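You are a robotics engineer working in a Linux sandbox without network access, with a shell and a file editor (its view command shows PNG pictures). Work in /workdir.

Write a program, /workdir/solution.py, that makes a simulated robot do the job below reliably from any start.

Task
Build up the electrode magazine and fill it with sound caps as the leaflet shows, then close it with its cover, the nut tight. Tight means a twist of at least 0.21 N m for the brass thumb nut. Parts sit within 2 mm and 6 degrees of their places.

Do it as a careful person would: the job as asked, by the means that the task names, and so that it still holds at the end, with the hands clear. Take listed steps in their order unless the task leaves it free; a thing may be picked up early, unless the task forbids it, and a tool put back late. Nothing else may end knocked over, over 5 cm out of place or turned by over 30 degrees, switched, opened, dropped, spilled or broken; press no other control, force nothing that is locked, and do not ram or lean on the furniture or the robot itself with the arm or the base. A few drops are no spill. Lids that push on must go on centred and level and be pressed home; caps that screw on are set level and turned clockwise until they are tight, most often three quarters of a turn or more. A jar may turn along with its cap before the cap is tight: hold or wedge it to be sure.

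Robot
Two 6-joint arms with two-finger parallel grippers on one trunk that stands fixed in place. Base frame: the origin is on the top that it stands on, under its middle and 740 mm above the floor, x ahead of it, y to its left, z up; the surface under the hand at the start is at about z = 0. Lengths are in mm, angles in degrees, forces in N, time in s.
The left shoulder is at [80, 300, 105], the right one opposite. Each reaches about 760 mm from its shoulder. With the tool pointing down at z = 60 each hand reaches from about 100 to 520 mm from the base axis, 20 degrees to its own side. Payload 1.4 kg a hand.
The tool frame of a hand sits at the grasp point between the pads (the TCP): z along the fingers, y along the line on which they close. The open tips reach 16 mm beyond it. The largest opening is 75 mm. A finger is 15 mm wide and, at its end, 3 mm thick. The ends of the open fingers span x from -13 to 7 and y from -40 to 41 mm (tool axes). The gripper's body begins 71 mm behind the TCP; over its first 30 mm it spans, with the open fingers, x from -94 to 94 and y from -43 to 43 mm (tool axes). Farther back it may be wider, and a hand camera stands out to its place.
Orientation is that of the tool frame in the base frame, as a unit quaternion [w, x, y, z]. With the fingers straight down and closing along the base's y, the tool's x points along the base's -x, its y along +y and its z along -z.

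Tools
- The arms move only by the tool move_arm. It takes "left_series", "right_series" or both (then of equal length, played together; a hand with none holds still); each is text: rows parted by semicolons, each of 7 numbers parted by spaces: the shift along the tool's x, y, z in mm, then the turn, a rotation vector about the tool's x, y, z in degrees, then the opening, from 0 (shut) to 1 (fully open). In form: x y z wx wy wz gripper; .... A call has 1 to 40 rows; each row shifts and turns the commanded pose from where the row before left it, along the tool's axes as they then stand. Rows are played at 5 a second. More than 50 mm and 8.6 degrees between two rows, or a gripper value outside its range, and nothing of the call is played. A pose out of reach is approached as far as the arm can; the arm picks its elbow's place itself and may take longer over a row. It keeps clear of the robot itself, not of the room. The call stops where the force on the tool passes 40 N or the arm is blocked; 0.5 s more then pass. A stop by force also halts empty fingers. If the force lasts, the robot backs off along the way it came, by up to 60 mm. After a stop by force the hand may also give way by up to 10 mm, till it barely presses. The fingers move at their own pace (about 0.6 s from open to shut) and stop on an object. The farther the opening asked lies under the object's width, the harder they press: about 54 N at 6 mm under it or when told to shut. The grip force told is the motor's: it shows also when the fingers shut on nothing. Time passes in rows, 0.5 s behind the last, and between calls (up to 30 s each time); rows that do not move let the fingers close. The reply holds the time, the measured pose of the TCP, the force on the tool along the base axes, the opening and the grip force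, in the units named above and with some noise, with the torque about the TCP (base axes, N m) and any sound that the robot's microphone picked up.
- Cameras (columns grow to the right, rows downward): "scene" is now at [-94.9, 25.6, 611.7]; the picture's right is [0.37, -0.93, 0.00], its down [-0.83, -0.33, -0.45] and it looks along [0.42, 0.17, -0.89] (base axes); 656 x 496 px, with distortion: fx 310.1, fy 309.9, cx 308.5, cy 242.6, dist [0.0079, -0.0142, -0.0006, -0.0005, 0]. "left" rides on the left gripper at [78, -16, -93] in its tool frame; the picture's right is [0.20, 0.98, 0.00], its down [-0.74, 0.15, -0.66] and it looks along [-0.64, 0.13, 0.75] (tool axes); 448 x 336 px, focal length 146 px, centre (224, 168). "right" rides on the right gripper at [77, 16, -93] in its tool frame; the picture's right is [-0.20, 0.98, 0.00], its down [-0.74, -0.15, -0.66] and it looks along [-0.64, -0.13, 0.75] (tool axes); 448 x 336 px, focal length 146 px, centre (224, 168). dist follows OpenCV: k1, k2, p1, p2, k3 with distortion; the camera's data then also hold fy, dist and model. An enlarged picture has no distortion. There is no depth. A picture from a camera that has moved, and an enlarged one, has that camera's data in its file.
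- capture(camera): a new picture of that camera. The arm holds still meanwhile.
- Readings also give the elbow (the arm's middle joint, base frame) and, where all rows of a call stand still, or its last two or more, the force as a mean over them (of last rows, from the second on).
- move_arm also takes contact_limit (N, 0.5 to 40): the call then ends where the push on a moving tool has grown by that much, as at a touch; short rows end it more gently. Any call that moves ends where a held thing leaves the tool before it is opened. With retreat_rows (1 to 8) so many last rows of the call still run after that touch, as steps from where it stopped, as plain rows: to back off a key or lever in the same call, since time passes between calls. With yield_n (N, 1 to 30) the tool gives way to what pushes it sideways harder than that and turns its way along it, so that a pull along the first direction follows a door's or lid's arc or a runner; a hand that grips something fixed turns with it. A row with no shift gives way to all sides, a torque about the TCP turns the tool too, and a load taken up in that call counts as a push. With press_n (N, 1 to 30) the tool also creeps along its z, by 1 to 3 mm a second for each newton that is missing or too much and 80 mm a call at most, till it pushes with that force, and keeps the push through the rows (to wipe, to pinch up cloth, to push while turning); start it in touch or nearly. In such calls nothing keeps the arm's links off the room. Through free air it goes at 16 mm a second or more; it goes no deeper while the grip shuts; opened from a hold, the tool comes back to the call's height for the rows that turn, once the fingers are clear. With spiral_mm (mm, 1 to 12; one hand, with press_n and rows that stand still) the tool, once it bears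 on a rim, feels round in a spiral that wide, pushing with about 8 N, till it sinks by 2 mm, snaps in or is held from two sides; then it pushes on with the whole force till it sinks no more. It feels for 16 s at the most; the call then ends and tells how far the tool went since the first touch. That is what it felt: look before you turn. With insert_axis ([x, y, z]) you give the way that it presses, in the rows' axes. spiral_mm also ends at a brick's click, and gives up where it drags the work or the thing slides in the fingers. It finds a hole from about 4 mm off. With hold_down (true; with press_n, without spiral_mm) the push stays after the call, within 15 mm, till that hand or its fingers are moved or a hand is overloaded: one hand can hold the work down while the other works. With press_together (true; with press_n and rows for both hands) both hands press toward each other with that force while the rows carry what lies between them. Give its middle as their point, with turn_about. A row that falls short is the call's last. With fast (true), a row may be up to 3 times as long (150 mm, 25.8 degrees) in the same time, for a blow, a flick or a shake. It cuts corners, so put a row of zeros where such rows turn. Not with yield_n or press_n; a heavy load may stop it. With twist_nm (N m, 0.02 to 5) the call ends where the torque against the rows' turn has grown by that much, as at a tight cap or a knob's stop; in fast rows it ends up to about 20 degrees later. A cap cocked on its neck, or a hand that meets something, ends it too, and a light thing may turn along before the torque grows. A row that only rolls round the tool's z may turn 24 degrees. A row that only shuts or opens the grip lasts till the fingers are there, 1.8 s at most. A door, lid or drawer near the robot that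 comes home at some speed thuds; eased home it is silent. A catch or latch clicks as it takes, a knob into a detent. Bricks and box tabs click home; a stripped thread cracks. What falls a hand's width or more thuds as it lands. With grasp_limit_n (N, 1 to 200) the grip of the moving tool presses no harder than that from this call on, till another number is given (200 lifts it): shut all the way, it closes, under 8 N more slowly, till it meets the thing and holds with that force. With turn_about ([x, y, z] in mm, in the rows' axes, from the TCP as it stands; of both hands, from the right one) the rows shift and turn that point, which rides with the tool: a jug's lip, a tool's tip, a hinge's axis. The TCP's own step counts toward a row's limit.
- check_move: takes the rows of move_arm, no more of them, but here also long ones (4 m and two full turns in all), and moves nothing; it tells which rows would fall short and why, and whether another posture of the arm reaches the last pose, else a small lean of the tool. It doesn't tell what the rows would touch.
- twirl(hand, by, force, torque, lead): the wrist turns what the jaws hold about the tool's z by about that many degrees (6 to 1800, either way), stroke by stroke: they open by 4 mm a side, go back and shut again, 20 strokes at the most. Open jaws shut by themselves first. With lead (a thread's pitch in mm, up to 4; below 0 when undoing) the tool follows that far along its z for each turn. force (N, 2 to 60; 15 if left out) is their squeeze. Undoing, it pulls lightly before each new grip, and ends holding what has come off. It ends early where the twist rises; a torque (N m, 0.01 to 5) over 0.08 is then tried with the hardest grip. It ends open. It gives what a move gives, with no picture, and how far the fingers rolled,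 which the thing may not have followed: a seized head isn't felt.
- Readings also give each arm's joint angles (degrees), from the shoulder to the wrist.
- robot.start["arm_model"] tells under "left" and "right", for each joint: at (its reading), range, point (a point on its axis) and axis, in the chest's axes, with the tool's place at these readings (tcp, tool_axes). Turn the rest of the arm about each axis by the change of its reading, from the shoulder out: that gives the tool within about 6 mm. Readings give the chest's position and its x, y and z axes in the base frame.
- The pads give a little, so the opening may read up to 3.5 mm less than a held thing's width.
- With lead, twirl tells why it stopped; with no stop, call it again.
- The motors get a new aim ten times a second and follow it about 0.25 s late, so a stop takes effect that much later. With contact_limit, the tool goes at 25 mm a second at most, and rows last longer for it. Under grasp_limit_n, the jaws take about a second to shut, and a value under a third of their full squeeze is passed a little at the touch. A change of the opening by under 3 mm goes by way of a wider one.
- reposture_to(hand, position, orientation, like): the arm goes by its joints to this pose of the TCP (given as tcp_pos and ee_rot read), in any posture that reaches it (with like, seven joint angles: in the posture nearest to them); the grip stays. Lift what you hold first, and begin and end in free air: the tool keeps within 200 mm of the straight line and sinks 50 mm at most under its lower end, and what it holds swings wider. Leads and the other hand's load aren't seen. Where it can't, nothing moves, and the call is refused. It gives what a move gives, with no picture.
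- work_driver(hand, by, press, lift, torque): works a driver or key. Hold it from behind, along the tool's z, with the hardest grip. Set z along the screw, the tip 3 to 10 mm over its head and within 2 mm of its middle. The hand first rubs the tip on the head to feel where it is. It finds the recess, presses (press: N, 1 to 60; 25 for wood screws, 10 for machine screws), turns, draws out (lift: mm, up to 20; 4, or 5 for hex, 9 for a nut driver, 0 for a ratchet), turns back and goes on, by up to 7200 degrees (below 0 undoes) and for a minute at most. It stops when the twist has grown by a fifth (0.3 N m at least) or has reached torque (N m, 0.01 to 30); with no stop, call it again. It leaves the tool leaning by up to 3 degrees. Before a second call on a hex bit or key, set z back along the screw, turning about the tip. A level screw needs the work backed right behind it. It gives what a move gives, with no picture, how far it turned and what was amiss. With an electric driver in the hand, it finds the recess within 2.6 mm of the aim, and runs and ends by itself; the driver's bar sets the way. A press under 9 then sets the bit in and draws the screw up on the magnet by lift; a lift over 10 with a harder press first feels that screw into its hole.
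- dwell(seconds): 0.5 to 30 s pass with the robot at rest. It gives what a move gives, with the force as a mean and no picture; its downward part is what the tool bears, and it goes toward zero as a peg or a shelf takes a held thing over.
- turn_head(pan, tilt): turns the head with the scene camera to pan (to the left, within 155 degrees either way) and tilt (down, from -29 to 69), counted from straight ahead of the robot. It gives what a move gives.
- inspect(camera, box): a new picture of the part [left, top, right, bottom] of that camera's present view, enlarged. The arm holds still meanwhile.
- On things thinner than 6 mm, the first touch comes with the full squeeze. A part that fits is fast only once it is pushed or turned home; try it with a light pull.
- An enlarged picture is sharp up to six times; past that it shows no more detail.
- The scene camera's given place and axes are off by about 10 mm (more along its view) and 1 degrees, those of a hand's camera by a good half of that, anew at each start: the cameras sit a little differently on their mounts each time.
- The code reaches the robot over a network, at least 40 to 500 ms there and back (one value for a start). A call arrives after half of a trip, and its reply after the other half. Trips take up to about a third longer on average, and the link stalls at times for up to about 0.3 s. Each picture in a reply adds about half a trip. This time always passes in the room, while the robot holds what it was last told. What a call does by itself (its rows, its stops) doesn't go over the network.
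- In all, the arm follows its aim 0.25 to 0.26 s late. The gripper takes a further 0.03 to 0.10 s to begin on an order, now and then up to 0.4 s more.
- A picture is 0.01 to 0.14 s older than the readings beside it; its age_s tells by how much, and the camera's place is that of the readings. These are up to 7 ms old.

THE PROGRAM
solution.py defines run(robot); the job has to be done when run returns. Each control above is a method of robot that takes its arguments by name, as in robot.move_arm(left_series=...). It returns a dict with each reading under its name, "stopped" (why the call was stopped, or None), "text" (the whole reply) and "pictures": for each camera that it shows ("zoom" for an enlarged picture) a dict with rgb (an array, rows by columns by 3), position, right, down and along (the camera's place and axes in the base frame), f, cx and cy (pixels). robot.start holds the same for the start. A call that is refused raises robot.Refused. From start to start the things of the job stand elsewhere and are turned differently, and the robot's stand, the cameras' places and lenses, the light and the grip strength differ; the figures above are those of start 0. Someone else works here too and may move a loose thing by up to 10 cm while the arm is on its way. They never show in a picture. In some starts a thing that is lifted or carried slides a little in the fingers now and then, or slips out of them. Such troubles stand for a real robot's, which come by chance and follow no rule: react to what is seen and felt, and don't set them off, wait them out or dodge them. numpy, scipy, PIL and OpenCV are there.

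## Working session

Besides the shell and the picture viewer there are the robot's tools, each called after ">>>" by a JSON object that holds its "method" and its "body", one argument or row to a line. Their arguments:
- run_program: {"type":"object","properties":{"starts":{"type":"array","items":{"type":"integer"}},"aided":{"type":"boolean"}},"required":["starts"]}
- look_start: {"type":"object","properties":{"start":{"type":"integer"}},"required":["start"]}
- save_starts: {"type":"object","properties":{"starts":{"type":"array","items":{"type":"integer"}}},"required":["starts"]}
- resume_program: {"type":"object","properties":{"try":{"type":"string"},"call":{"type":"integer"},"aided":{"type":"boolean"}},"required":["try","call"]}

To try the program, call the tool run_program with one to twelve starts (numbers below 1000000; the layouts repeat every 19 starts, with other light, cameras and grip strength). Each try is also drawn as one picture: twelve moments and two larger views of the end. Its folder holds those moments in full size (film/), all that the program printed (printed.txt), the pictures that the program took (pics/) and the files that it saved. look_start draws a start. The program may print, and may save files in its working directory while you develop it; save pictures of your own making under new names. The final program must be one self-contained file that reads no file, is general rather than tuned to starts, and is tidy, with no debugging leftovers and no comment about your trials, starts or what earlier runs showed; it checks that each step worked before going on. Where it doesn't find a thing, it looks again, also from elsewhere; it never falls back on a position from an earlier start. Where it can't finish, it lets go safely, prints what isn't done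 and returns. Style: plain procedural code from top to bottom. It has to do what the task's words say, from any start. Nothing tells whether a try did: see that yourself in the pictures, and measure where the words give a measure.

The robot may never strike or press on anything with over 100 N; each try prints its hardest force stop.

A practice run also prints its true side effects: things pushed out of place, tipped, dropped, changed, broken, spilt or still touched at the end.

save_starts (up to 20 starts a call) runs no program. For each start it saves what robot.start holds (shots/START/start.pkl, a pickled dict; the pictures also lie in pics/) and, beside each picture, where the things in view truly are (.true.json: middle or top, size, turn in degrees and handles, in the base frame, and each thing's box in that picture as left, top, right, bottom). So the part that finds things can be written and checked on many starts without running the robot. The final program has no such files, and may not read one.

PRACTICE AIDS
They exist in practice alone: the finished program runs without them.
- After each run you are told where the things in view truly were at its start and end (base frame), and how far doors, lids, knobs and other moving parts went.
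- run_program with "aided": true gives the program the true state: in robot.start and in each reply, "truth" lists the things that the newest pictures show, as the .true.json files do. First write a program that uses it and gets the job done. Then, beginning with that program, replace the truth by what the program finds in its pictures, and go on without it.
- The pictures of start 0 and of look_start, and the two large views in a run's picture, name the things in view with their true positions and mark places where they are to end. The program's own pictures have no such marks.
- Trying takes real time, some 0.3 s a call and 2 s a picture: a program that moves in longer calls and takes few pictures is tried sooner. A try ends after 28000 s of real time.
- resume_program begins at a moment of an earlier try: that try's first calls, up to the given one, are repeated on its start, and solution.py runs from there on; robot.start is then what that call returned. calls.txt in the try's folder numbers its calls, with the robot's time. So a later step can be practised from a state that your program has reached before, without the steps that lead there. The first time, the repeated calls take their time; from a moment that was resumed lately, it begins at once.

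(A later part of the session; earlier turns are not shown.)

```bash
cd /workdir; cat src/p1_geometry.py src/p2_shapes.py
```

```text
"""Build up, fill and close the electrode magazine.

The arms' readings are some millimetres and degrees off, so every part and every seat is measured
with the hand cameras: outline models are fitted to the edges in enlarged pictures, and a Kalman
filter learns the errors of the arms and cameras from those fits. Lengths are in mm, angles in
radians, poses are 4 x 4 matrices, and a part's frame lies in its foot with z along its axis.
"""
from types import SimpleNamespace

import cv2
import numpy as np
from scipy import ndimage
from scipy.spatial.transform import Rotation

DEG = np.pi / 180
UP = np.array([0.0, 0.0, 1.0])

# ---------------------------------------------------------------------------------------------
# Poses and arm kinematics
# ---------------------------------------------------------------------------------------------

SIDE = {"left": 1.0, "right": -1.0}
OTHER = {"left": "right", "right": "left"}
SHOULDER = {hand: np.array([60.0, 300.0 * side, 105.0]) for hand, side in SIDE.items()}
LINKS = np.array([[0, 0, 0], [20, 0, 0], [0, 0, 264], [-60, 0, 245], [0, 0, 74], [0, 0, 35.3]])
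JOINT_AXES = (2, 1, 1, 1, 0, 2)
FLANGE_TO_TCP = np.array([44.0, 0.0, 131.0])
JOINT_RANGE = DEG * np.array([[-148, -88, 2, -88, -88, -118], [148, 118, 175, 88, 88, 118]])
LINK_MASSES = ((1, (0, 0, 132), 1.47), (2, (-50, 0, 120), 0.98), (3, (-20, 0, 60), 0.47),
               (4, (0, 0, 30), 0.4), (5, (0, 0, 50), 0.7))


def shift(x=0.0, y=0.0, z=0.0):
    pose = np.eye(4)
    pose[:3, 3] = x, y, z
    return pose


def turn(axis, angle):
    """Pose, or array of poses, turned about the x (0), y (1) or z (2) axis."""
    pose = np.zeros(np.shape(angle) + (4, 4))
    i, j = (axis + 1) % 3, (axis + 2) % 3
    pose[..., axis, axis] = pose[..., 3, 3] = 1
    pose[..., i, i] = pose[..., j, j] = np.cos(angle)
    pose[..., j, i] = np.sin(angle)
    pose[..., i, j] = -pose[..., j, i]
    return pose


def nudge(step):
    """Pose, or array of poses, from a shift followed by a rotation vector."""
    step = np.asarray(step, float)
    pose = np.zeros(step.shape[:-1] + (4, 4))
    pose[..., :3, :3] = Rotation.from_rotvec(step[..., 3:]).as_matrix()
    pose[..., :3, 3] = step[..., :3]
    pose[..., 3, 3] = 1
    return pose


def step_between(start, end):
    """The step for which start @ nudge(step) is end."""
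    pose = np.linalg.inv(start) @ end
    return np.concatenate([pose[..., :3, 3], Rotation.from_matrix(pose[..., :3, :3]).as_rotvec()], -1)


def place(pose, points):
    """Points given in the frame of a pose, or of each of many poses, seen from outside."""
    return np.asarray(points, float) @ np.swapaxes(pose[..., :3, :3], -1, -2) + pose[..., None, :3, 3]


def length(vectors):
    return np.linalg.norm(vectors, axis=-1)


def heading(vector):
    return np.arctan2(vector[..., 1], vector[..., 0])


def lean(pose):
    return np.arccos(np.clip(pose[..., 2, 2], -1, 1))


def link_frames(hand, q):
    """The frames of the six joints and of the tool, for one or many sets of joint angles."""
    pose, frames = shift(*SHOULDER[hand]), []
    for index, axis in enumerate(JOINT_AXES):
        pose = pose @ shift(*LINKS[index]) @ turn(axis, q[..., index])
        frames.append(pose)
    return frames + [pose @ shift(*FLANGE_TO_TCP)]


def forward(hand, q):
    return link_frames(hand, q)[-1]


def inverse(hand, pose):
    """Joint angles for one or many tool poses; NaN where the arm is too short."""
    wrist = pose[..., :3, 3] - pose[..., :3, :3] @ (FLANGE_TO_TCP + LINKS[5]) - SHOULDER[hand]
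    swing = heading(wrist)
    rest = turn(2, -swing) @ pose
    pitch = np.arctan2(rest[..., 0, 2], rest[..., 2, 2]) % (2 * np.pi)
    out = length(wrist[..., :2]) - LINKS[1, 0] - LINKS[4, 2] * np.sin(pitch)
    high = wrist[..., 2] - LINKS[4, 2] * np.cos(pitch)
    upper, fore = LINKS[2, 2], length(LINKS[3])
    cosine = (out ** 2 + high ** 2 - upper ** 2 - fore ** 2) / (2 * upper * fore)
    bend = np.arccos(np.where(np.abs(cosine) < 1, cosine, np.nan))
    shoulder = np.arctan2(out, high) - np.arctan2(fore * np.sin(bend), upper + fore * np.cos(bend))
    elbow = bend + np.arctan2(-LINKS[3, 0], LINKS[3, 2])
    return np.stack([swing, shoulder, elbow, pitch - shoulder - elbow,
                     -np.arcsin(np.clip(rest[..., 1, 2], -1, 1)),
                     np.arctan2(rest[..., 1, 0], rest[..., 1, 1])], -1)


def joint_room(q):
    """How far the joints are from their stops and from a straight elbow; below 0 is out of reach."""
    room = np.minimum(q - JOINT_RANGE[0], JOINT_RANGE[1] - q)
    room[..., 2] = np.minimum(room[..., 2], q[..., 2] - 22 * DEG)
    return np.nan_to_num(room.min(-1), nan=-1.0)


def gravity_torques(hand, q):
    frames = link_frames(hand, q)
    torques = np.zeros(6)
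    for link, centre, mass in LINK_MASSES:
        weight_at = place(frames[link], [centre])[0]
        for joint in range(link + 1):
            arm, axis = weight_at - frames[joint][:3, 3], frames[joint][:3, JOINT_AXES[joint]]
            torques[joint] += 9.81e-3 * mass * (arm[0] * axis[1] - arm[1] * axis[0])
    return torques


def tool_turn(yaw, tilt, roll=0.0):
    """Fingers down, swung out by tilt toward the heading yaw, then rolled about their own line."""
    return turn(2, yaw) @ turn(1, np.pi - np.asarray(tilt)) @ turn(2, roll)


def read_joints(reply, hand):
    """Joint angles of a reply, sharpened by the more finely told place of the tool."""
    q = DEG * np.array(reply[hand + "_joint angles"])[[0, 1, 3, 4, 5, 6]] - [0, 0, 0, 0, np.pi / 2, 0]
    q[[0, 4, 5]] *= -SIDE[hand]
    frames = link_frames(hand, q)
    tcp = frames[-1][:3, 3]
    levers = np.array([np.cross(frame[:3, axis], tcp - frame[:3, 3])
                       for frame, axis in zip(frames, JOINT_AXES)]).T
    miss = np.array(reply[hand + "_tcp_pos"]) - tcp
    return q + levers.T @ np.linalg.solve(levers @ levers.T + 80 ** 2 * np.eye(3), miss)


# ---------------------------------------------------------------------------------------------
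# The parts and their outlines. An outline is an array of rows: a point, the direction of the
# edge there, and +1 or -1 if the picture is brighter to its left or right (0 if either may be).
# ---------------------------------------------------------------------------------------------

DOME = [(8 * np.cos(angle), 14 + 8 * np.sin(angle)) for angle in DEG * np.arange(0, 90, 14)]
PROFILES = {
    "copper": [(7.4, 0), (8, 0.6)] + DOME,
    "silver": [(7.4, 0), (8, 0.6), (8, 16), (2.5, 23)],
    "red": [(7.4, 0), (8, 0.6), (8, 12), (9.5, 13), (9.5, 21), (8.5, 22)],
    "burnt": [(8, 0), (8, 14), (9, 15), (9, 19)],
    "nut": [(9, 0), (9, 6), (15.9, 6), (15.9, 18)],
}
RING_KINDS = ("red", "copper", "copper", "silver", "copper", "silver", "silver", "copper", "copper",
              "silver", "copper")
RING_ANGLES = np.arange(11) * 2 * np.pi / 11
RING_CENTRES = np.stack([58 * np.cos(RING_ANGLES), 58 * np.sin(RING_ANGLES), np.full(11, 8.0)], 1)
PLATE_CORNERS = np.array([[-88.0, -95, 0], [88, -95, 0], [88, 95, 0], [-88, 95, 0]])
DISH_FLOOR, DISH_RIM, SPINDLE_TOP = 24.0, 30.0, 76.0
SPINDLE = [(6, DISH_FLOOR), (6, 62), (4, 65), (4, 75), (3, SPINDLE_TOP)]
PIN = [(4, DISH_FLOOR), (4, 34), (2, 36)]


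def circle(radius, centre, count, bright=0):
    """Level circle; bright is +1 if its inside is the brighter side."""
    angles = (np.arange(count) + 0.5) * 2 * np.pi / count
    out = np.stack([np.cos(angles), np.sin(angles), np.zeros(count)], 1)
    return np.column_stack([centre + radius * out, np.cross(UP, out), np.full(count, bright)])


def segment(start, end, count, bright=0):
    start, end = np.asarray(start, float), np.asarray(end, float)
    points = start + (np.arange(count)[:, None] + 0.5) / count * (end - start)
    return np.column_stack([points, np.tile([*(end - start) / length(end - start), bright], (count, 1))])


def turned_outline(profile, eye, centre=(0.0, 0.0, 0.0), spacing=1.2):
    """Silhouette of a turned body, given by (radius, height) pairs, as seen from eye."""
    eye = eye - centre
    corners = np.array([(0, profile[0][1]), *profile, (0, profile[-1][1])], float)
    slopes = np.diff(corners, axis=0)
    offsets = slopes[:, 1] * corners[:-1, 0] + slopes[:, 0] * (eye[2] - corners[:-1, 1])
    rows = []
    for index, (radius, height) in enumerate(corners[1:-1]):
        rim = circle(radius, height * UP, max(12, int(2 * np.pi * radius / spacing)))
        facing = np.outer(rim[:, :2] @ eye[:2] / radius, slopes[index:index + 2, 1]) > offsets[index:index + 2]
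        if slopes[index, 0] * slopes[index + 1, 1] > slopes[index, 1] * slopes[index + 1, 0]:
            rows.append(rim[facing[:, 0] != facing[:, 1]])
    for low, high, slope, offset in zip(corners, corners[1:], slopes, offsets):
        span = slope[1] * length(eye[:2])
        if abs(offset) < span and length(slope) > 1.6:
            for angle in heading(eye) + np.arccos(offset / span) * np.array([-1, 1]):
                ends = [(r * np.cos(angle), r * np.sin(angle), z) for r, z in (low, high)]
                rows.append(segment(*ends, max(1, int(length(slope) / spacing))))
    rows = np.vstack(rows)
    for radius, height in profile:
        rows = rows[~behind_disc(rows, eye, radius - 0.3, height)]
    rows[:, :3] += centre
    return rows


def behind_disc(rows, eye, radius, height, centre=(0.0, 0.0)):
    """Which points a level disc hides from eye."""
    share = (height - rows[:, 2]) / (eye[2] - rows[:, 2] + 1e-9)
    crossing = rows[:, :2] + share[:, None] * (eye[:2] - rows[:, :2])
    return (share > 1e-6) & (share < 1) & (length(crossing - centre) < radius)


def behind_post(rows, eye, radius, bottom, top, centre=(0.0, 0.0)):
    return np.any([behind_disc(rows, eye, radius, height, centre) for height in np.linspace(bottom, top, 6)], 0)


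def housing_outline(eye):
    rows = [circle(7.3, np.array([u, v, 8.5]), 14, 1) for u in (-74, 74) for v in (-81, 81)]
    for start, end in zip(PLATE_CORNERS, np.roll(PLATE_CORNERS, -1, 0)):
        middle = (start + end) / 2
        lift = UP * (0 if (eye - middle) @ middle > 0 else 8)
        rows.append(segment(start + lift, end + lift, 26, -1)[1:-1])
    label = np.array([[78, -55, 8], [87, -55, 8], [87, 55, 8], [78, 55, 8]])
    rows += [segment(label[i], label[(i + 1) % 4], count, 1) for i, count in enumerate((3, 10, 3, 10))]
    rows = np.vstack(rows)
    rim = circle(77, DISH_RIM * UP, 70, 1)
    return np.vstack([rows[~behind_post(rows, eye, 77.5, 9, DISH_RIM)], rim[rim[:, :2] @ eye[:2] < 77 ** 2],
                      turned_outline(SPINDLE[2:], eye, spacing=2)])


def carrier_outline(eye):
    rings = np.vstack([circle(radius, centre, 14, bright) for centre in RING_CENTRES
                       for radius, bright in ((12.8, 1), (9.7, -1))])
    return rings[~behind_post(rings, eye, 19, 9, 25)]


def cover_outline(eye):
    rim = np.vstack([circle(74, 0, 90), circle(74, 3 * UP, 90)])
    rim = rim[(rim[:, :2] @ eye[:2] > 74 ** 2) == (rim[:, 2] == 0)]
    return np.vstack([rim[~behind_post(rim, eye, 17, 3, 16)], circle(6.5, 16 * UP, 30, -1), circle(15.6, 16 * UP, 30)])


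def outline_of(kind, eye):
    if kind not in PROFILES:
        return {"housing": housing_outline, "carrier": carrier_outline, "cover": cover_outline}[kind](eye)
    rows = [turned_outline(PROFILES[kind], eye)]
    if eye[2] < -0.2 * length(eye):
        base = circle(7.7, 0, 40)
        rows.append(base[base[:, :2] @ eye[:2] > 0.3 * 7.7 * length(eye[:2])])
    if kind == "nut":
        rows.append(circle(4.2, 18 * UP, 16, -1))
    if kind == "silver" and eye[2] > 0.7 * length(eye):
        rows.append(circle(2.5, 23 * UP, 16))
    return np.vstack(rows)


def finger_points(points, opening, side):
    """Points of one finger, given with y counted from its pad, in the tool's frame."""
    return (np.array(points, float) + [0, opening / 2, 0]) * [1, side, 1]


def open_fingers_outline(opening):
    chain = [(-46.7, 2.2, -30), (-16.2, 0, 2.4), (-3.7, 0, 16), (7, 0, 16), (7, 2.9, 16), (6.8, 7.7, -11),
             (6.7, 22, -45)]
    return np.vstack([segment(*finger_points(chain[i:i + 2], opening, side), count)
                      for side in (-1, 1) for i, count in enumerate((6, 8, 5, 4, 14, 8))])


FINGER_HULLS = (
    [(7, 0, 16), (7, 3, 16), (-4, 0, 16), (-4, 3, 16), (7, 0, -11), (7, 8, -11), (-29, 0, -11), (-29, 8, -11)],
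    [(7, 0, -11), (7, 8, -11), (-29, 0, -11), (-29, 8, -11), (7, 2, -60), (7, 28, -60), (-88, 2, -60), (-88, 28, -60)])
BODY_HULL = [(x, y, z) for x in (-94, 2) for y in (-58, 58) for z in (-62, -110)]
```

```bash
cd /workdir; cat src/p3_vision.py src/p4_filter.py
```

```text
# ---------------------------------------------------------------------------------------------
# Fitting outlines to pictures. Poses here are those of a thing in the camera's frame.
# ---------------------------------------------------------------------------------------------

def make_view(picture, camera):
    """A picture with its lens, its told pose and a field of its edges' directions."""
    axes = np.stack([picture["right"], picture["down"], picture["along"]], 1)
    told = shift(*picture["position"])
    told[:3, :3] = Rotation.from_matrix(axes).as_matrix()
    image = cv2.GaussianBlur(np.asarray(picture["rgb"], np.float32), (0, 0), 0.9)
    across, down = (cv2.Sobel(image, -1, *order, scale=1 / 8) for order in ((1, 0), (0, 1)))
    xx, yy, xy = (cv2.GaussianBlur((a * b).sum(2), (0, 0), 0.8)
                  for a, b in ((across, across), (down, down), (across, down)))
    grain = float(np.percentile(xx + yy, 35))
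    field = np.dstack([xx - yy, 2 * xy]) / (cv2.dilate(xx + yy, np.ones((3, 3))) + 6 * grain + 4)[..., None]
    return SimpleNamespace(camera=camera, told=told, image=image, field=field, grain=np.sqrt(grain),
                           focal=picture["f"], centre=np.array([picture["cx"], picture["cy"]]),
                           clear=np.ones(image.shape[:2], np.uint8), blurred={})


def pixels(view, points):
    return view.centre + view.focal * points[..., :2] / np.maximum(points[..., 2:], 1.0)


def sample(image, spots):
    """Values of an image at pixel positions of any shape; 0 outside of it."""
    flat = spots.reshape(-1, 2).astype(np.float32)
    padded = np.pad(flat, ((0, -len(flat) % 1000), (0, 0))).reshape(-1, 1000, 2)
    values = cv2.remap(image, padded, None, cv2.INTER_LINEAR).reshape((-1,) + image.shape[2:])
    return values[:len(flat)].reshape(spots.shape[:-1] + image.shape[2:])


def hide(view, points, margin=3):
    """Rule out the part of the picture that the hull of these points covers."""
    hull = cv2.convexHull(np.clip(pixels(view, points), -9000, 9000).astype(np.int32))
    cv2.fillConvexPoly(view.clear, hull, 0)
    cv2.polylines(view.clear, [hull], True, 0, 2 * margin)
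    view.blurred = {}


def projected(view, rows, pose):
    """Pixel positions of outline rows and the unit normals that point to their left."""
    spots = pixels(view, place(pose, rows[:, :3]))
    ahead = pixels(view, place(pose, rows[:, :3] + 0.1 * rows[:, 3:6])) - spots
    return spots, ahead[..., ::-1] * [1, -1] / (length(ahead)[..., None] + 1e-9)


def visible_rows(view, outline, pose):
    rows = outline(np.linalg.inv(pose)[:3, 3])
    spots, _ = projected(view, rows, pose)
    inside = np.all((spots > 4) & (spots < np.array(view.clear.shape[::-1]) - 5), 1)
    return rows[inside & (sample(view.clear, spots) > 0)]


def doubled(normals):
    """Unit vectors with their angles doubled, which makes opposite directions alike."""
    return np.stack([normals[..., 0] ** 2 - normals[..., 1] ** 2, 2 * normals[..., 0] * normals[..., 1]], -1)


def edge_support(view, field, rows, pose):
    """How well the picture's edges run along each row of an outline, up to 1, for one or many poses."""
    spots, normals = projected(view, rows, pose)
    return (sample(field, spots) * doubled(normals)).sum(-1)


def nearest_edges(view, spots, normals, bright, reach):
    """Offset along each normal to the best edge within reach, and that edge's steepness."""
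    offsets = np.arange(-reach - 1, reach + 1.01, 0.5)
    line = spots[:, None] + offsets[:, None] * normals[:, None]
    along = normals[:, None, ::-1] * [1.5, -1.5]
    colours = sum(sample(view.image, line + side * along) for side in (-1, 0, 1)) / 3
    rise = colours[:, 2:] - colours[:, :-2]
    peak = colours.max(2)
    steep = np.where(bright[:, None] == 0, length(rise), bright[:, None] * (peak[:, 2:] - peak[:, :-2]))
    offsets = offsets[1:-1]
    crest = (steep[:, 1:-1] >= steep[:, :-2]) & (steep[:, 1:-1] > steep[:, 2:])
    worth = np.minimum(steep, 8 * view.grain + 0.3 * steep) / (1 + 2 * (offsets / reach) ** 2)
    best = np.argmax(worth[:, 1:-1] * crest, 1) + 1
    before, top, after = (steep[np.arange(len(spots)), best + k] for k in (-1, 0, 1))
    fine = 0.25 * (before - after) / np.minimum(before - 2 * top + after, -1e-6)
    return offsets[best] + np.clip(fine, -0.5, 0.5), top * crest.any(1)


def refine(view, outline, pose, prior, spread, reach):
    """Pull an outline onto the nearby edges, held by a prior pose with the covariance spread."""
    stiffness = np.linalg.inv(spread)
    for reach in np.maximum(reach * np.array([1, 0.7, 0.45, 0.25, 0]), 2.0):
        rows = visible_rows(view, outline, pose)
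        if len(rows) < 10:
            return None
        spots, normals = projected(view, rows, pose)
        offsets, steep = nearest_edges(view, spots, normals, rows[:, 6], reach)
        edges = spots + offsets[:, None] * normals
        trust = np.clip(steep / (3 * view.grain + 1) - 0.5, 0, 1) * min(1.0, 40 / len(rows))
        for _ in range(3):
            points = place(pose, rows[:, :3])
            misses = ((edges - pixels(view, points)) * normals).sum(1)
            scale = view.focal / points[:, 2]
            pull = scale[:, None] * np.column_stack([normals, -(normals * points[:, :2]).sum(1) / points[:, 2]])
            pull = pull @ pose[:3, :3]
            slopes = np.hstack([pull, np.cross(rows[:, :3], pull)])
            noise = 0.3 ** 2 + (0.12 * scale) ** 2
            weights = trust / noise / (1 + misses ** 2 / (noise + (0.2 * reach) ** 2)) ** 2
            firmness = stiffness + slopes.T @ (weights[:, None] * slopes)
            pose = pose @ nudge(np.linalg.solve(firmness, slopes.T @ (weights * misses)
                                                - stiffness @ step_between(prior, pose)))
    step = step_between(prior, pose)
    support = edge_support(view, view.field, rows, pose) * (steep > 0) / (1 + (misses ** 2 / (noise + 0.9)) ** 2)
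    return SimpleNamespace(pose=pose, prior=prior, spread=np.linalg.inv(firmness), count=len(rows),
                           support=support.mean(), surprise=step @ stiffness @ step)


def search(view, outline, priors, tries=3000, keep=3):
    """The best fits of an outline near any of the priors: each a pose, its covariance and a bonus."""
    random = np.random.default_rng(0)
    starts = []
    for prior, spread, bonus in priors:
        rows = visible_rows(view, outline, prior)
        if len(rows) < 10:
            continue
        rows = rows[np.linspace(0, len(rows) - 1, min(len(rows), 70)).astype(int)]
        root = np.linalg.cholesky(spread)
        steps = np.vstack([np.zeros(6), random.normal(0, 1.3, (tries, 6))])
        scatter = pixels(view, place(prior @ nudge(steps[:50] @ root.T), rows[:, :3])).std(0).mean()
        for share in (1, 0.15):
            blur = int(np.clip(scatter * np.sqrt(share * 25 / tries), 1, 8))
            if blur not in view.blurred:
                view.blurred[blur] = cv2.GaussianBlur(view.field * view.clear[..., None], (0, 0), blur)
            poses = prior @ nudge(steps @ root.T)
            scores = edge_support(view, view.blurred[blur], rows, poses).mean(1) * np.exp(-0.008 * (steps ** 2).sum(1))
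            best = np.argsort(-scores)
            if share == 1:
                steps = np.repeat(steps[best[:tries // 100]], 50, 0)
                steps[np.arange(len(steps)) % 50 > 0] += random.normal(0, 0.2, (len(steps) // 50 * 49, 6))
        taken = []
        for index in best[:200]:
            spots = pixels(view, place(poses[index], rows[:, :3]))
            if len(taken) < keep and all(length(spots - other).mean() > 4 * blur + 2 for other in taken):
                taken.append(spots)
                starts.append((scores[index] * blur ** 0.7 + bonus, bonus, poses[index], prior, spread, 3.0 * blur + 2))
    fits = []
    for _, bonus, *start in sorted(starts, key=lambda start: -start[0])[:2 * keep]:
        fit = refine(view, outline, *start)
        if fit:
            fit.worth = fit.support + bonus - 0.004 * fit.surprise
            fits.append(fit)
    return sorted(fits, key=lambda fit: -fit.worth)


# ---------------------------------------------------------------------------------------------
# What is truly where: a Kalman filter over the errors of arms and cameras and the fixed places
# ---------------------------------------------------------------------------------------------

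MOUNT = {"left": nudge([77.4, -16, -93.5, *DEG * np.array([-34.35, -27.94, 74.68])]),
         "right": nudge([77.4, 16, -93.5, *DEG * np.array([-29.5, -36.22, 96.82])])}
BACKLASH = DEG * np.array([0.12, 0.06, 0.02, 0.07, 0.11, 0.08])
POSE_UNITS = np.array([1, 1, 1, DEG, DEG, DEG])
ARM_ERRORS = {"base": POSE_UNITS * [15, 15, 10, 0.9, 0.9, 2], "zero": DEG * np.array([0.1, 1.8, 1.8, 3, 2, 1.8]),
              "sag": DEG * np.array([0.01, 0.06, 0.1, 0.3, 0.4, 0.01]),
              "wobble": DEG * np.array([0.08, 0.08, 0.1, 0.15, 0.12, 0.12]),
              "mount": POSE_UNITS * [3.5, 3.5, 3.5, 0.5, 0.5, 0.5]}
ERRORS = {"scene": POSE_UNITS * [8, 8, 14, 1, 1, 1], "head": POSE_UNITS * [0.7, 0.7, 0.7, 0.1, 0.1, 0.1],
          "view": POSE_UNITS * [0.1, 0.1, 0.1, 0.04, 0.04, 0.04], "housing": np.ones(6), "carrier": np.ones(6),
          **{(hand, name): sigmas for hand in SIDE for name, sigmas in ARM_ERRORS.items()}}
SLOT = {name: slice(6 * index, 6 * index + 6) for index, name in enumerate(ERRORS)}


def forget(job, name, kept=0.0, spread=None):
    """Let one block of the filter fade back toward not being known."""
    slot = SLOT[name]
    job.errors[slot] *= kept
    job.doubt[slot] *= kept
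    job.doubt[:, slot] *= kept
    job.doubt[slot, slot] += (1 - kept ** 2) * (np.diag(ERRORS[name] ** 2) if spread is None else spread)


def anchor(job, name):
    """Take a fixed thing's present pose as exact, so that all else is learnt relative to it."""
    slot = SLOT[name]
    job.doubt -= job.doubt[:, slot] @ np.linalg.solve(job.doubt[slot, slot] + 1e-10 * np.eye(6), job.doubt[slot])


def base_error(hand, errors):
    return shift(*SHOULDER[hand]) @ nudge(errors[SLOT[hand, "base"]]) @ shift(*-SHOULDER[hand])


def joint_errors(hand, errors, torques, play):
    return (errors[SLOT[hand, "zero"]] + errors[SLOT[hand, "sag"]] * torques + errors[SLOT[hand, "wobble"]]
            - BACKLASH * play)


def true_tool(hand, errors, q, torques, play):
    return base_error(hand, errors) @ forward(hand, q + joint_errors(hand, errors, torques, play))


def tool_pose(job, hand):
    arm = job.arms[hand]
    return true_tool(hand, job.errors, arm.q, gravity_torques(hand, arm.q), arm.play)


def rough_joints(job, hand, poses):
    """Joint readings for one or many true tool poses, good to a few millimetres."""
    q = inverse(hand, np.linalg.inv(base_error(hand, job.errors)) @ poses)
    return q - joint_errors(hand, job.errors, np.array([0, 9, 5.5, 0.7, 0, 0]), 0)


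def exact_joints(job, hand, pose):
    """Joint readings at which the tool truly has this pose, coming from where the arm is."""
    arm = job.arms[hand]
    q = inverse(hand, np.linalg.inv(base_error(hand, job.errors)) @ pose)
    q = q - joint_errors(hand, job.errors, gravity_torques(hand, q), 0)
    return q + BACKLASH * np.clip((q - arm.q + BACKLASH * arm.play) / 1e-3, -1, 1)


def camera_mount(job, hand):
    return MOUNT[hand] @ nudge(job.errors[SLOT[hand, "mount"]])


def camera_pose(view, errors):
    if view.camera == "scene":
        pose = view.told @ nudge(errors[SLOT["scene"]] + errors[SLOT["head"]])
    else:
        pose = (true_tool(view.camera, errors, view.q, view.torques, view.play) @ MOUNT[view.camera]
                @ nudge(errors[SLOT[view.camera, "mount"]]))
    return pose @ nudge(errors[SLOT["view"]])


def camera_slopes(job, view):
    """How the camera's pose changes with each error of the filter."""
    names = ["scene", "head"] if view.camera == "scene" else [(view.camera, name) for name in ARM_ERRORS]
    pose = camera_pose(view, job.errors)
    slopes = np.zeros((6, len(job.errors)))
    for name in names + ["view"]:
        for index in range(SLOT[name].start, SLOT[name].stop):
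            errors = job.errors.copy()
            errors[index] += 1e-5
            slopes[:, index] = step_between(pose, camera_pose(view, errors)) / 1e-5
    return slopes


def adjoint(pose):
    """Turns a small step in the frame of pose into the same step in the frame outside."""
    rotation = pose[:3, :3]
    return np.block([[rotation, np.cross(pose[:3, 3], rotation.T).T], [np.zeros((3, 3)), rotation]])


def spread_about(pose, pivot, sigmas):
    """Covariance in the frame of pose, from sigmas in mm and degrees along the axes of pivot."""
    change = adjoint(np.linalg.inv(pose) @ pivot)
    return change @ np.diag((POSE_UNITS * sigmas) ** 2) @ change.T


def correct(job, slopes, spread, fit):
    """Take a fit into the filter. Its prior had the covariance spread, with these slopes."""
    gain = job.doubt @ slopes.T @ np.linalg.inv(spread)
    job.errors += gain @ step_between(fit.prior, fit.pose)
    job.doubt -= gain @ (spread - fit.spread) @ gain.T
    job.doubt = (job.doubt + job.doubt.T) / 2
    for name in job.fixed:
        job.fixed[name] = job.fixed[name] @ nudge(job.errors[SLOT[name]])
        job.errors[SLOT[name]] = 0


def find(job, view, kind, guesses, least=0.5, accept=None, outline=None, tries=3000):
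    """Find a thing near one of the guesses, each a true pose and its covariance, and learn from it.

    Returns the fit, with the thing's true pose as found, or None. A thing that the filter keeps
    itself is looked for at its kept pose, and has no guesses.
    """
    to_camera = np.linalg.inv(camera_pose(view, job.errors))
    through_camera = camera_slopes(job, view)
    options = []
    for pose, spread, *bonus in guesses or [(job.fixed[kind], np.diag(1e-4 * POSE_UNITS ** 2))]:
        slopes = -adjoint(np.linalg.inv(to_camera @ pose)) @ through_camera
        if not guesses:
            slopes[:, SLOT[kind]] = np.eye(6)
        options.append((to_camera @ pose, slopes @ job.doubt @ slopes.T + spread, sum(bonus), slopes))
    outline = outline or (lambda eye: outline_of(kind, eye))
    for fit in search(view, outline, [option[:3] for option in options], tries):
        if fit.support >= least and fit.surprise < 40 and (accept is None or accept(fit)):
            _, spread, _, slopes = next(option for option in options if option[0] is fit.prior)
            correct(job, slopes, spread, fit)
            fit.found = camera_pose(view, job.errors) @ fit.pose
            return fit
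    return None


def find_fingers(job, view):
    """Learn how a hand's camera sits from the outline of its open fingers."""
    hand = view.camera
    prior = np.linalg.inv(camera_mount(job, hand))
    slopes = np.zeros((6, len(job.errors)))
    slopes[:, SLOT[hand, "mount"]] = -adjoint(np.linalg.inv(prior))
    spread = slopes @ job.doubt @ slopes.T + np.diag((POSE_UNITS * [0.2, 0.2, 0.2, 0.4, 0.4, 0.4]) ** 2)
    fits = search(view, lambda eye: open_fingers_outline(job.arms[hand].opening), [(prior, spread, 0)])
    if not fits or fits[0].support < 0.6:
        return False
    correct(job, slopes, spread, fits[0])
    return True


def snap(job, camera, points, margin=6, most=6.0):
    """An enlarged picture that just holds these true points."""
    forget(job, "view")
    lens = job.lenses[camera]
    pose = (job.head @ nudge(job.errors[SLOT["scene"]]) if camera == "scene"
            else tool_pose(job, camera) @ camera_mount(job, camera))
    spots = np.clip(pixels(lens, place(np.linalg.inv(pose), points)), 0, lens.size)
    low, high = spots.min(0) - margin, spots.max(0) + margin
    half = lens.size * np.clip(((high - low) / lens.size).max(), 1 / most, 1) / 2
    middle = np.clip((low + high) / 2, half, lens.size - half)
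    box = np.round([*middle - half, *middle + half]).astype(int).tolist()
    view = make_view(job.robot.inspect(camera=camera, box=box)["pictures"]["zoom"], camera)
    if camera != "scene":
        arm = job.arms[camera]
        q = inverse(camera, shift(*-arm.camera_bias) @ view.told @ np.linalg.inv(MOUNT[camera]))
        if np.abs(q - arm.q).max() < 3 * DEG:
            note_joints(arm, q)
        view.q, view.torques, view.play = arm.q, gravity_torques(camera, arm.q), arm.play
    return view


def hide_gripper(job, view):
    to_camera = np.linalg.inv(camera_mount(job, view.camera))
    hide(view, place(to_camera, BODY_HULL))
    for hull in FINGER_HULLS:
        for side in (-1, 1):
            hide(view, place(to_camera, finger_points(hull, job.arms[view.camera].opening, side)))
```

```bash
cd /workdir; cat src/p5_motion.py src/p6_room.py
```

```text
# ---------------------------------------------------------------------------------------------
# Moving the soft arms. Friction makes each joint stop short of its command, so the commands
# lead the wanted angles by an amount that is learnt for each joint and direction.
# ---------------------------------------------------------------------------------------------

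FULL_OPENING = 75.0
JOINT_LEVERS = np.array([400, 400, 350, 240, 170, 90])


def note_joints(arm, q):
    arm.play = np.clip(arm.play + (q - arm.q) / BACKLASH, -1, 1)
    arm.q = q


def note(job, reply):
    """Keep the readings of a reply."""
    for hand, arm in job.arms.items():
        note_joints(arm, read_joints(reply, hand))
        arm.opening = reply[hand + "_opening"]
    return reply


def friction_lead(hand, arm, q, way):
    """How far the commands must lead the joints that move this way; 0 rests a joint."""
    torque = gravity_torques(hand, q)[1]
    band = np.array([0.33, 0.5 + 0.085 * abs(torque), 1.0, 1.3, 1.15, 0.7])
    usual = DEG * (way * band + [0, -0.025 * torque, -0.2, -0.05, 0, 0])
    return usual + ((1 + way) * arm.extra_lead[0] + (1 - way) * arm.extra_lead[1]) / 2


def resync(job, hand):
    """Put the robot's commanded pose back on the arm, after a call that moved it by itself."""
    arm = job.arms[hand]
    pose = forward(hand, arm.q)
    x, y, z, w = Rotation.from_matrix(pose[:3, :3]).as_quat().tolist()
    command = arm.q.copy()
    note(job, job.robot.reposture_to(hand=hand, position=pose[:3, 3].tolist(), orientation=[w, x, y, z]))
    arm.command, arm.lost = command, False


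def rows_along(hand, commands, grip, stride):
    """Rows of move_arm that lead through these joint commands, at most stride mm each."""
    dense = np.vstack([np.linspace(a, b, 12, endpoint=False) for a, b in zip(commands, commands[1:])] + [commands[-1]])
    poses = forward(hand, dense)
    steps = step_between(poses[:-1], poses[1:])
    sizes = np.maximum(length(steps[:, :3]) / stride, length(steps[:, 3:]) / (8 * DEG))
    travel = np.append(0, np.cumsum(sizes + 1e-9))
    marks = np.linspace(0, travel[-1], int(np.ceil(travel[-1])) + 1)
    poses = forward(hand, np.column_stack([np.interp(marks, travel, joint) for joint in dense.T]))
    return [" ".join(f"{value:.4f}" for value in (*step / POSE_UNITS, grip))
            for step in step_between(poses[:-1], poses[1:])]


def follow(job, hand, path, opening=None, stride=45.0, rest=1, learn=False):
    """Move through a list of joint readings. Returns False if the robot stopped the move."""
    arm = job.arms[hand]
    if arm.lost:
        resync(job, hand)
    if opening is not None:
        arm.grip = float(np.clip(opening / FULL_OPENING, 0, 1))
    commands, reached, way, travel = [arm.command], arm.q, np.zeros(6), 0.0
    for q in path:
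        distances = np.abs(q - reached) * JOINT_LEVERS
        q = np.where(distances > 0.35, q, reached)
        way = np.where(q == reached, way, np.sign(q - reached))
        lead = friction_lead(hand, arm, q, way)
        commands += [np.clip(reached + lead, *JOINT_RANGE), np.clip(q + lead, *JOINT_RANGE)]
        reached, travel = q, travel + distances.max()
    rows = rows_along(hand, commands[:2], arm.grip, 45.0) + rows_along(hand, commands[1:], arm.grip, stride) if path else []
    rows += [f"0 0 0 0 0 0 {arm.grip:.4f}"] * rest
    for first in range(0, len(rows), 40):
        if note(job, job.robot.move_arm(**{hand + "_series": ";".join(rows[first:first + 40])}))["stopped"]:
            arm.lost = True
            return False
    forget(job, (hand, "wobble"), 0.95 * np.exp(-travel / 200))
    arm.command = commands[-1]
    arm.lost = np.abs(arm.command - arm.q).max() > 8 * DEG
    if len(path) > 1:
        arm.play = np.where(way == 0, arm.play, way)
    if learn:
        short = np.clip(reached - arm.q, -0.6 * DEG, 0.6 * DEG)
        arm.extra_lead = np.clip(arm.extra_lead + 0.4 * short * [way > 0, way < 0], -0.9 * DEG, 0.9 * DEG)
    return True


def straight_path(job, hand, goal):
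    """Joint readings along a straight line to a true tool pose, or None if it leaves the reach."""
    start = tool_pose(job, hand)
    step = step_between(start, goal)
    shares = np.linspace(0, 1, int(length(step[:3]) / 20) + 2)[1:]
    path = [exact_joints(job, hand, start @ nudge(share * step)) for share in shares]
    return path if joint_room(np.array(path)).min() > 0 else None


def slide(job, hand, goal, opening=None, stride=15.0, rest=2, learn=True):
    path = straight_path(job, hand, goal)
    return path is not None and follow(job, hand, path, opening, stride, rest, learn)


def small_turns(job, hand, point, target):
    """Turns of the shoulder and two wrist joints that bring a point of the tool to a target."""
    arm = job.arms[hand]
    torques, q, play = gravity_torques(hand, arm.q), arm.q.copy(), arm.play.copy()
    play[1] = 1
    for _ in range(3):
        trials = q + 1e-4 * np.vstack([np.zeros(6), np.eye(6)[[1, 3, 4]]])
        spots = place(true_tool(hand, job.errors, trials, torques, play), [point])[:, 0]
        slopes = (spots[1:] - spots[0]).T / 1e-4
        q[[1, 3, 4]] += np.linalg.solve(slopes.T @ slopes + 15 ** 2 * np.eye(3), slopes.T @ (target - spots[0]))
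    return q - arm.q, length(slopes[:2].T)


def aim(job, hand, point, target, tolerance=0.45, tries=5):
    """Turn the wrist until lowering the shoulder alone would carry a point of the tool to a target.

    The wrist stops far more evenly than the heavy joints do, if it always comes from the same side.
    """
    arm = job.arms[hand]
    for attempt in range(tries + 1):
        turns, levers = small_turns(job, hand, point, target)
        misses = np.abs(turns[[3, 4]]) * levers[1:]
        if length(misses) < tolerance or attempt == tries:
            return length(misses)
        moving = np.zeros(6)
        moving[[3, 4]] = misses > 0.6 * tolerance
        goal = arm.q + moving * (turns + BACKLASH * (1 - arm.play))
        back = goal - 0.9 * DEG * moving
        if np.any(back < arm.q - 0.3 * DEG):
            follow(job, hand, [np.where(back < arm.q - 0.3 * DEG, np.minimum(back, arm.q - 0.8 * DEG), arm.q)], rest=0)
        if not follow(job, hand, [np.where(moving > 0, goal, arm.q)], rest=3, learn=True):
            return np.inf


def lower(job, hand, point, height, stride=5.0):
    """Bring a point of the tool to a height by the shoulder alone; returns how far above it stays."""
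    arm = job.arms[hand]
    spot = place(tool_pose(job, hand), [point])[0]
    reach = length((spot - SHOULDER[hand])[:2]) - LINKS[1, 0]
    turn_by = (spot[2] - height) / reach
    turn_by += BACKLASH[1] * (np.sign(turn_by) - arm.play[1])
    follow(job, hand, [arm.q + turn_by * np.eye(6)[1]], stride=stride, rest=1)
    return place(tool_pose(job, hand), [point])[0, 2] - height


def new_arm(start, hand):
    q = read_joints(start, hand)
    bias = start["pictures"][hand]["position"] - (forward(hand, q) @ MOUNT[hand])[:3, 3]
    return SimpleNamespace(q=q, command=q, lost=True, play=np.zeros(6), extra_lead=np.zeros((2, 6)), grip=1.0,
                           opening=start[hand + "_opening"], camera_bias=bias, known=False, parked=False,
                           part=None, seen=None)


def new_job(robot):
    pictures = robot.start["pictures"]
    lenses = {camera: SimpleNamespace(focal=picture["f"], centre=np.array([picture["cx"], picture["cy"]]),
                                      size=np.array(picture["rgb"].shape[1::-1], float))
              for camera, picture in pictures.items()}
    sigmas = np.concatenate(list(ERRORS.values()))
    return SimpleNamespace(robot=robot, lenses=lenses, arms={hand: new_arm(robot.start, hand) for hand in SIDE},
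                           errors=np.zeros(len(sigmas)), doubt=np.diag(sigmas ** 2), fixed={},
                           pan=None, wides={}, failed_grasps=[], loose=[], seated=[], ground=np.zeros(MAP_POINTS.shape[:2]))


# ---------------------------------------------------------------------------------------------
# The room: a map of heights, and balls that stand for the arm
# ---------------------------------------------------------------------------------------------

MAP_STEP, MAP_CORNER = 2.0, np.array([-240.0, -800.0])
MAP_POINTS = np.dstack([*(np.mgrid[:580, :800] * MAP_STEP + MAP_CORNER[:, None, None]), np.zeros((580, 800))])
TALL, TRAY_FLOOR, TRAY_RIM = 280.0, 4.0, 9.0
STEPS = {"copper": [(8, 22)], "silver": [(8, 22)], "red": [(9.5, 22)], "burnt": [(9, 22)], "nut": [(16, 18)],
         "cover": [(74, 3), (16, 16)], "carrier": [(71.5, 9), (18, 25)]}
FINGER_BALLS = np.array([(x, 2 * (z < -25) + radius, z, radius)
                         for z, radius, count in ((14.5, 1.5, 3), (10, 2, 4), (4, 2.6, 5), (-3, 3.2, 5), (-11, 4, 5),
                                                  (-21, 6, 5), (-34, 9, 4), (-50, 12, 4))
                         for x in np.linspace(-19 + 0.95 * z + 1.4 * radius, 7 - radius, count)])
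BODY_BALLS = [(x, y, -86, 25) for x in (-72, -44, -16) for y in (-36, 0, 36)] + [(-44, 0, -135, 42), (20, 0, -120, 18),
                                                                                  (50, 0, -112, 14)]
FOLDED = DEG * np.array([0, -14, 102, 82, 0, 0])
PARKED = DEG * np.array([138, 24, 68, 76, 0, 0])


def cells(points):
    index = np.round((points[..., :2] - MAP_CORNER) / MAP_STEP).astype(int)
    return tuple(np.moveaxis(np.clip(index, 0, np.array(MAP_POINTS.shape[:2]) - 1), -1, 0))


def patch(points, radius=0.0):
    """Mask of the map's cells within a radius of the hull of some points."""
    mask = np.zeros(MAP_POINTS.shape[:2], np.uint8)
    around = np.asarray(points, float)[:, None, :2] + circle(radius + 0.01, 0, 24)[:, :2]
    corners = (around.reshape(-1, 2) - MAP_CORNER)[:, ::-1] / MAP_STEP
    cv2.fillConvexPoly(mask, cv2.convexHull(np.round(8 * corners).astype(np.int32)), 1, shift=3)
    return mask > 0


def distance_to(mask):
    return MAP_STEP * np.minimum(cv2.distanceTransform((~mask).astype(np.uint8), cv2.DIST_L2, 5), 1e4)


def is_lying(pose):
    return lean(pose) > 40 * DEG


def middle(thing):
    return place(thing.pose, [STEPS[thing.kind][-1][1] / 2 * UP])[0]


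def solids(job, without=None):
    """Everything known but the arms' links and the top's far side, as points, radius and height."""
    housing = job.fixed["housing"]
    shapes = [(place(housing, PLATE_CORNERS), 1, 13), ([housing[:3, 3]], 77, DISH_RIM),
              ([housing[:3, 3]], 6, SPINDLE_TOP), ([(0, 0)], 62, 22), ([(0, 0), (-45, 0)], 40, 700)]
    for shoulder in SHOULDER.values():
        shapes += [(shoulder + [(x, y, 0) for x in (-36, 36) for y in (-100, 100)], 4, 9), ([shoulder], 52, 150)]
    for thing in job.loose + job.seated:
        if thing is not without and is_lying(thing.pose):
            shapes.append((place(thing.pose, [5 * UP, 16 * UP]), 9.5, 22))
        elif thing is not without:
            shapes += [([thing.pose[:3, 3]], radius, round(thing.pose[2, 3] + top)) for radius, top in STEPS[thing.kind]]
    return shapes


def map_room(job, without=None):
    """For each of a few heights, the distance on the map to anything that is as high."""
    heights = job.ground.copy()
    for points, radius, height in solids(job, without):
        mask = patch(points, radius)
        heights[mask] = np.maximum(heights[mask], height)
    job.room = {level: distance_to(heights >= level) for level in np.unique(heights) if level > 0}


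def hand_balls(hand, opening):
    """Centres and radii of balls that cover the hand, in the tool's frame."""
    fingers = [np.column_stack([finger_points(FINGER_BALLS[:, :3], opening, side), FINGER_BALLS[:, 3]])
               for side in (-1, 1)]
    return np.vstack([*fingers, BODY_BALLS, [*MOUNT[hand][:3, 3] + [3, 0, -3], 16]])


def link_balls(hand, q):
    """Centres of balls of about 48 mm radius that cover the upper arm, the forearm and the wrist."""
    joints = np.stack([frame[..., :3, 3] for frame in link_frames(hand, q)[1:5]], -2)
    shares = np.linspace(0, 3, 16)[:, None] - np.arange(4)
    return np.maximum(1 - np.abs(shares), 0) @ joints


def clearance(job, centres, radii):
    """The least gap between each set of balls and the things that stand in the room."""
    where = cells(centres)
    gaps = [np.hypot(distances[where], np.maximum(centres[..., 2] - level, 0)) for level, distances in job.room.items()]
    return (np.min(gaps, 0) - radii).min(-1)


def ground_gap(job, centres, radii):
    return (centres[..., 2] - radii - job.floor[cells(centres)]).min(-1)
```

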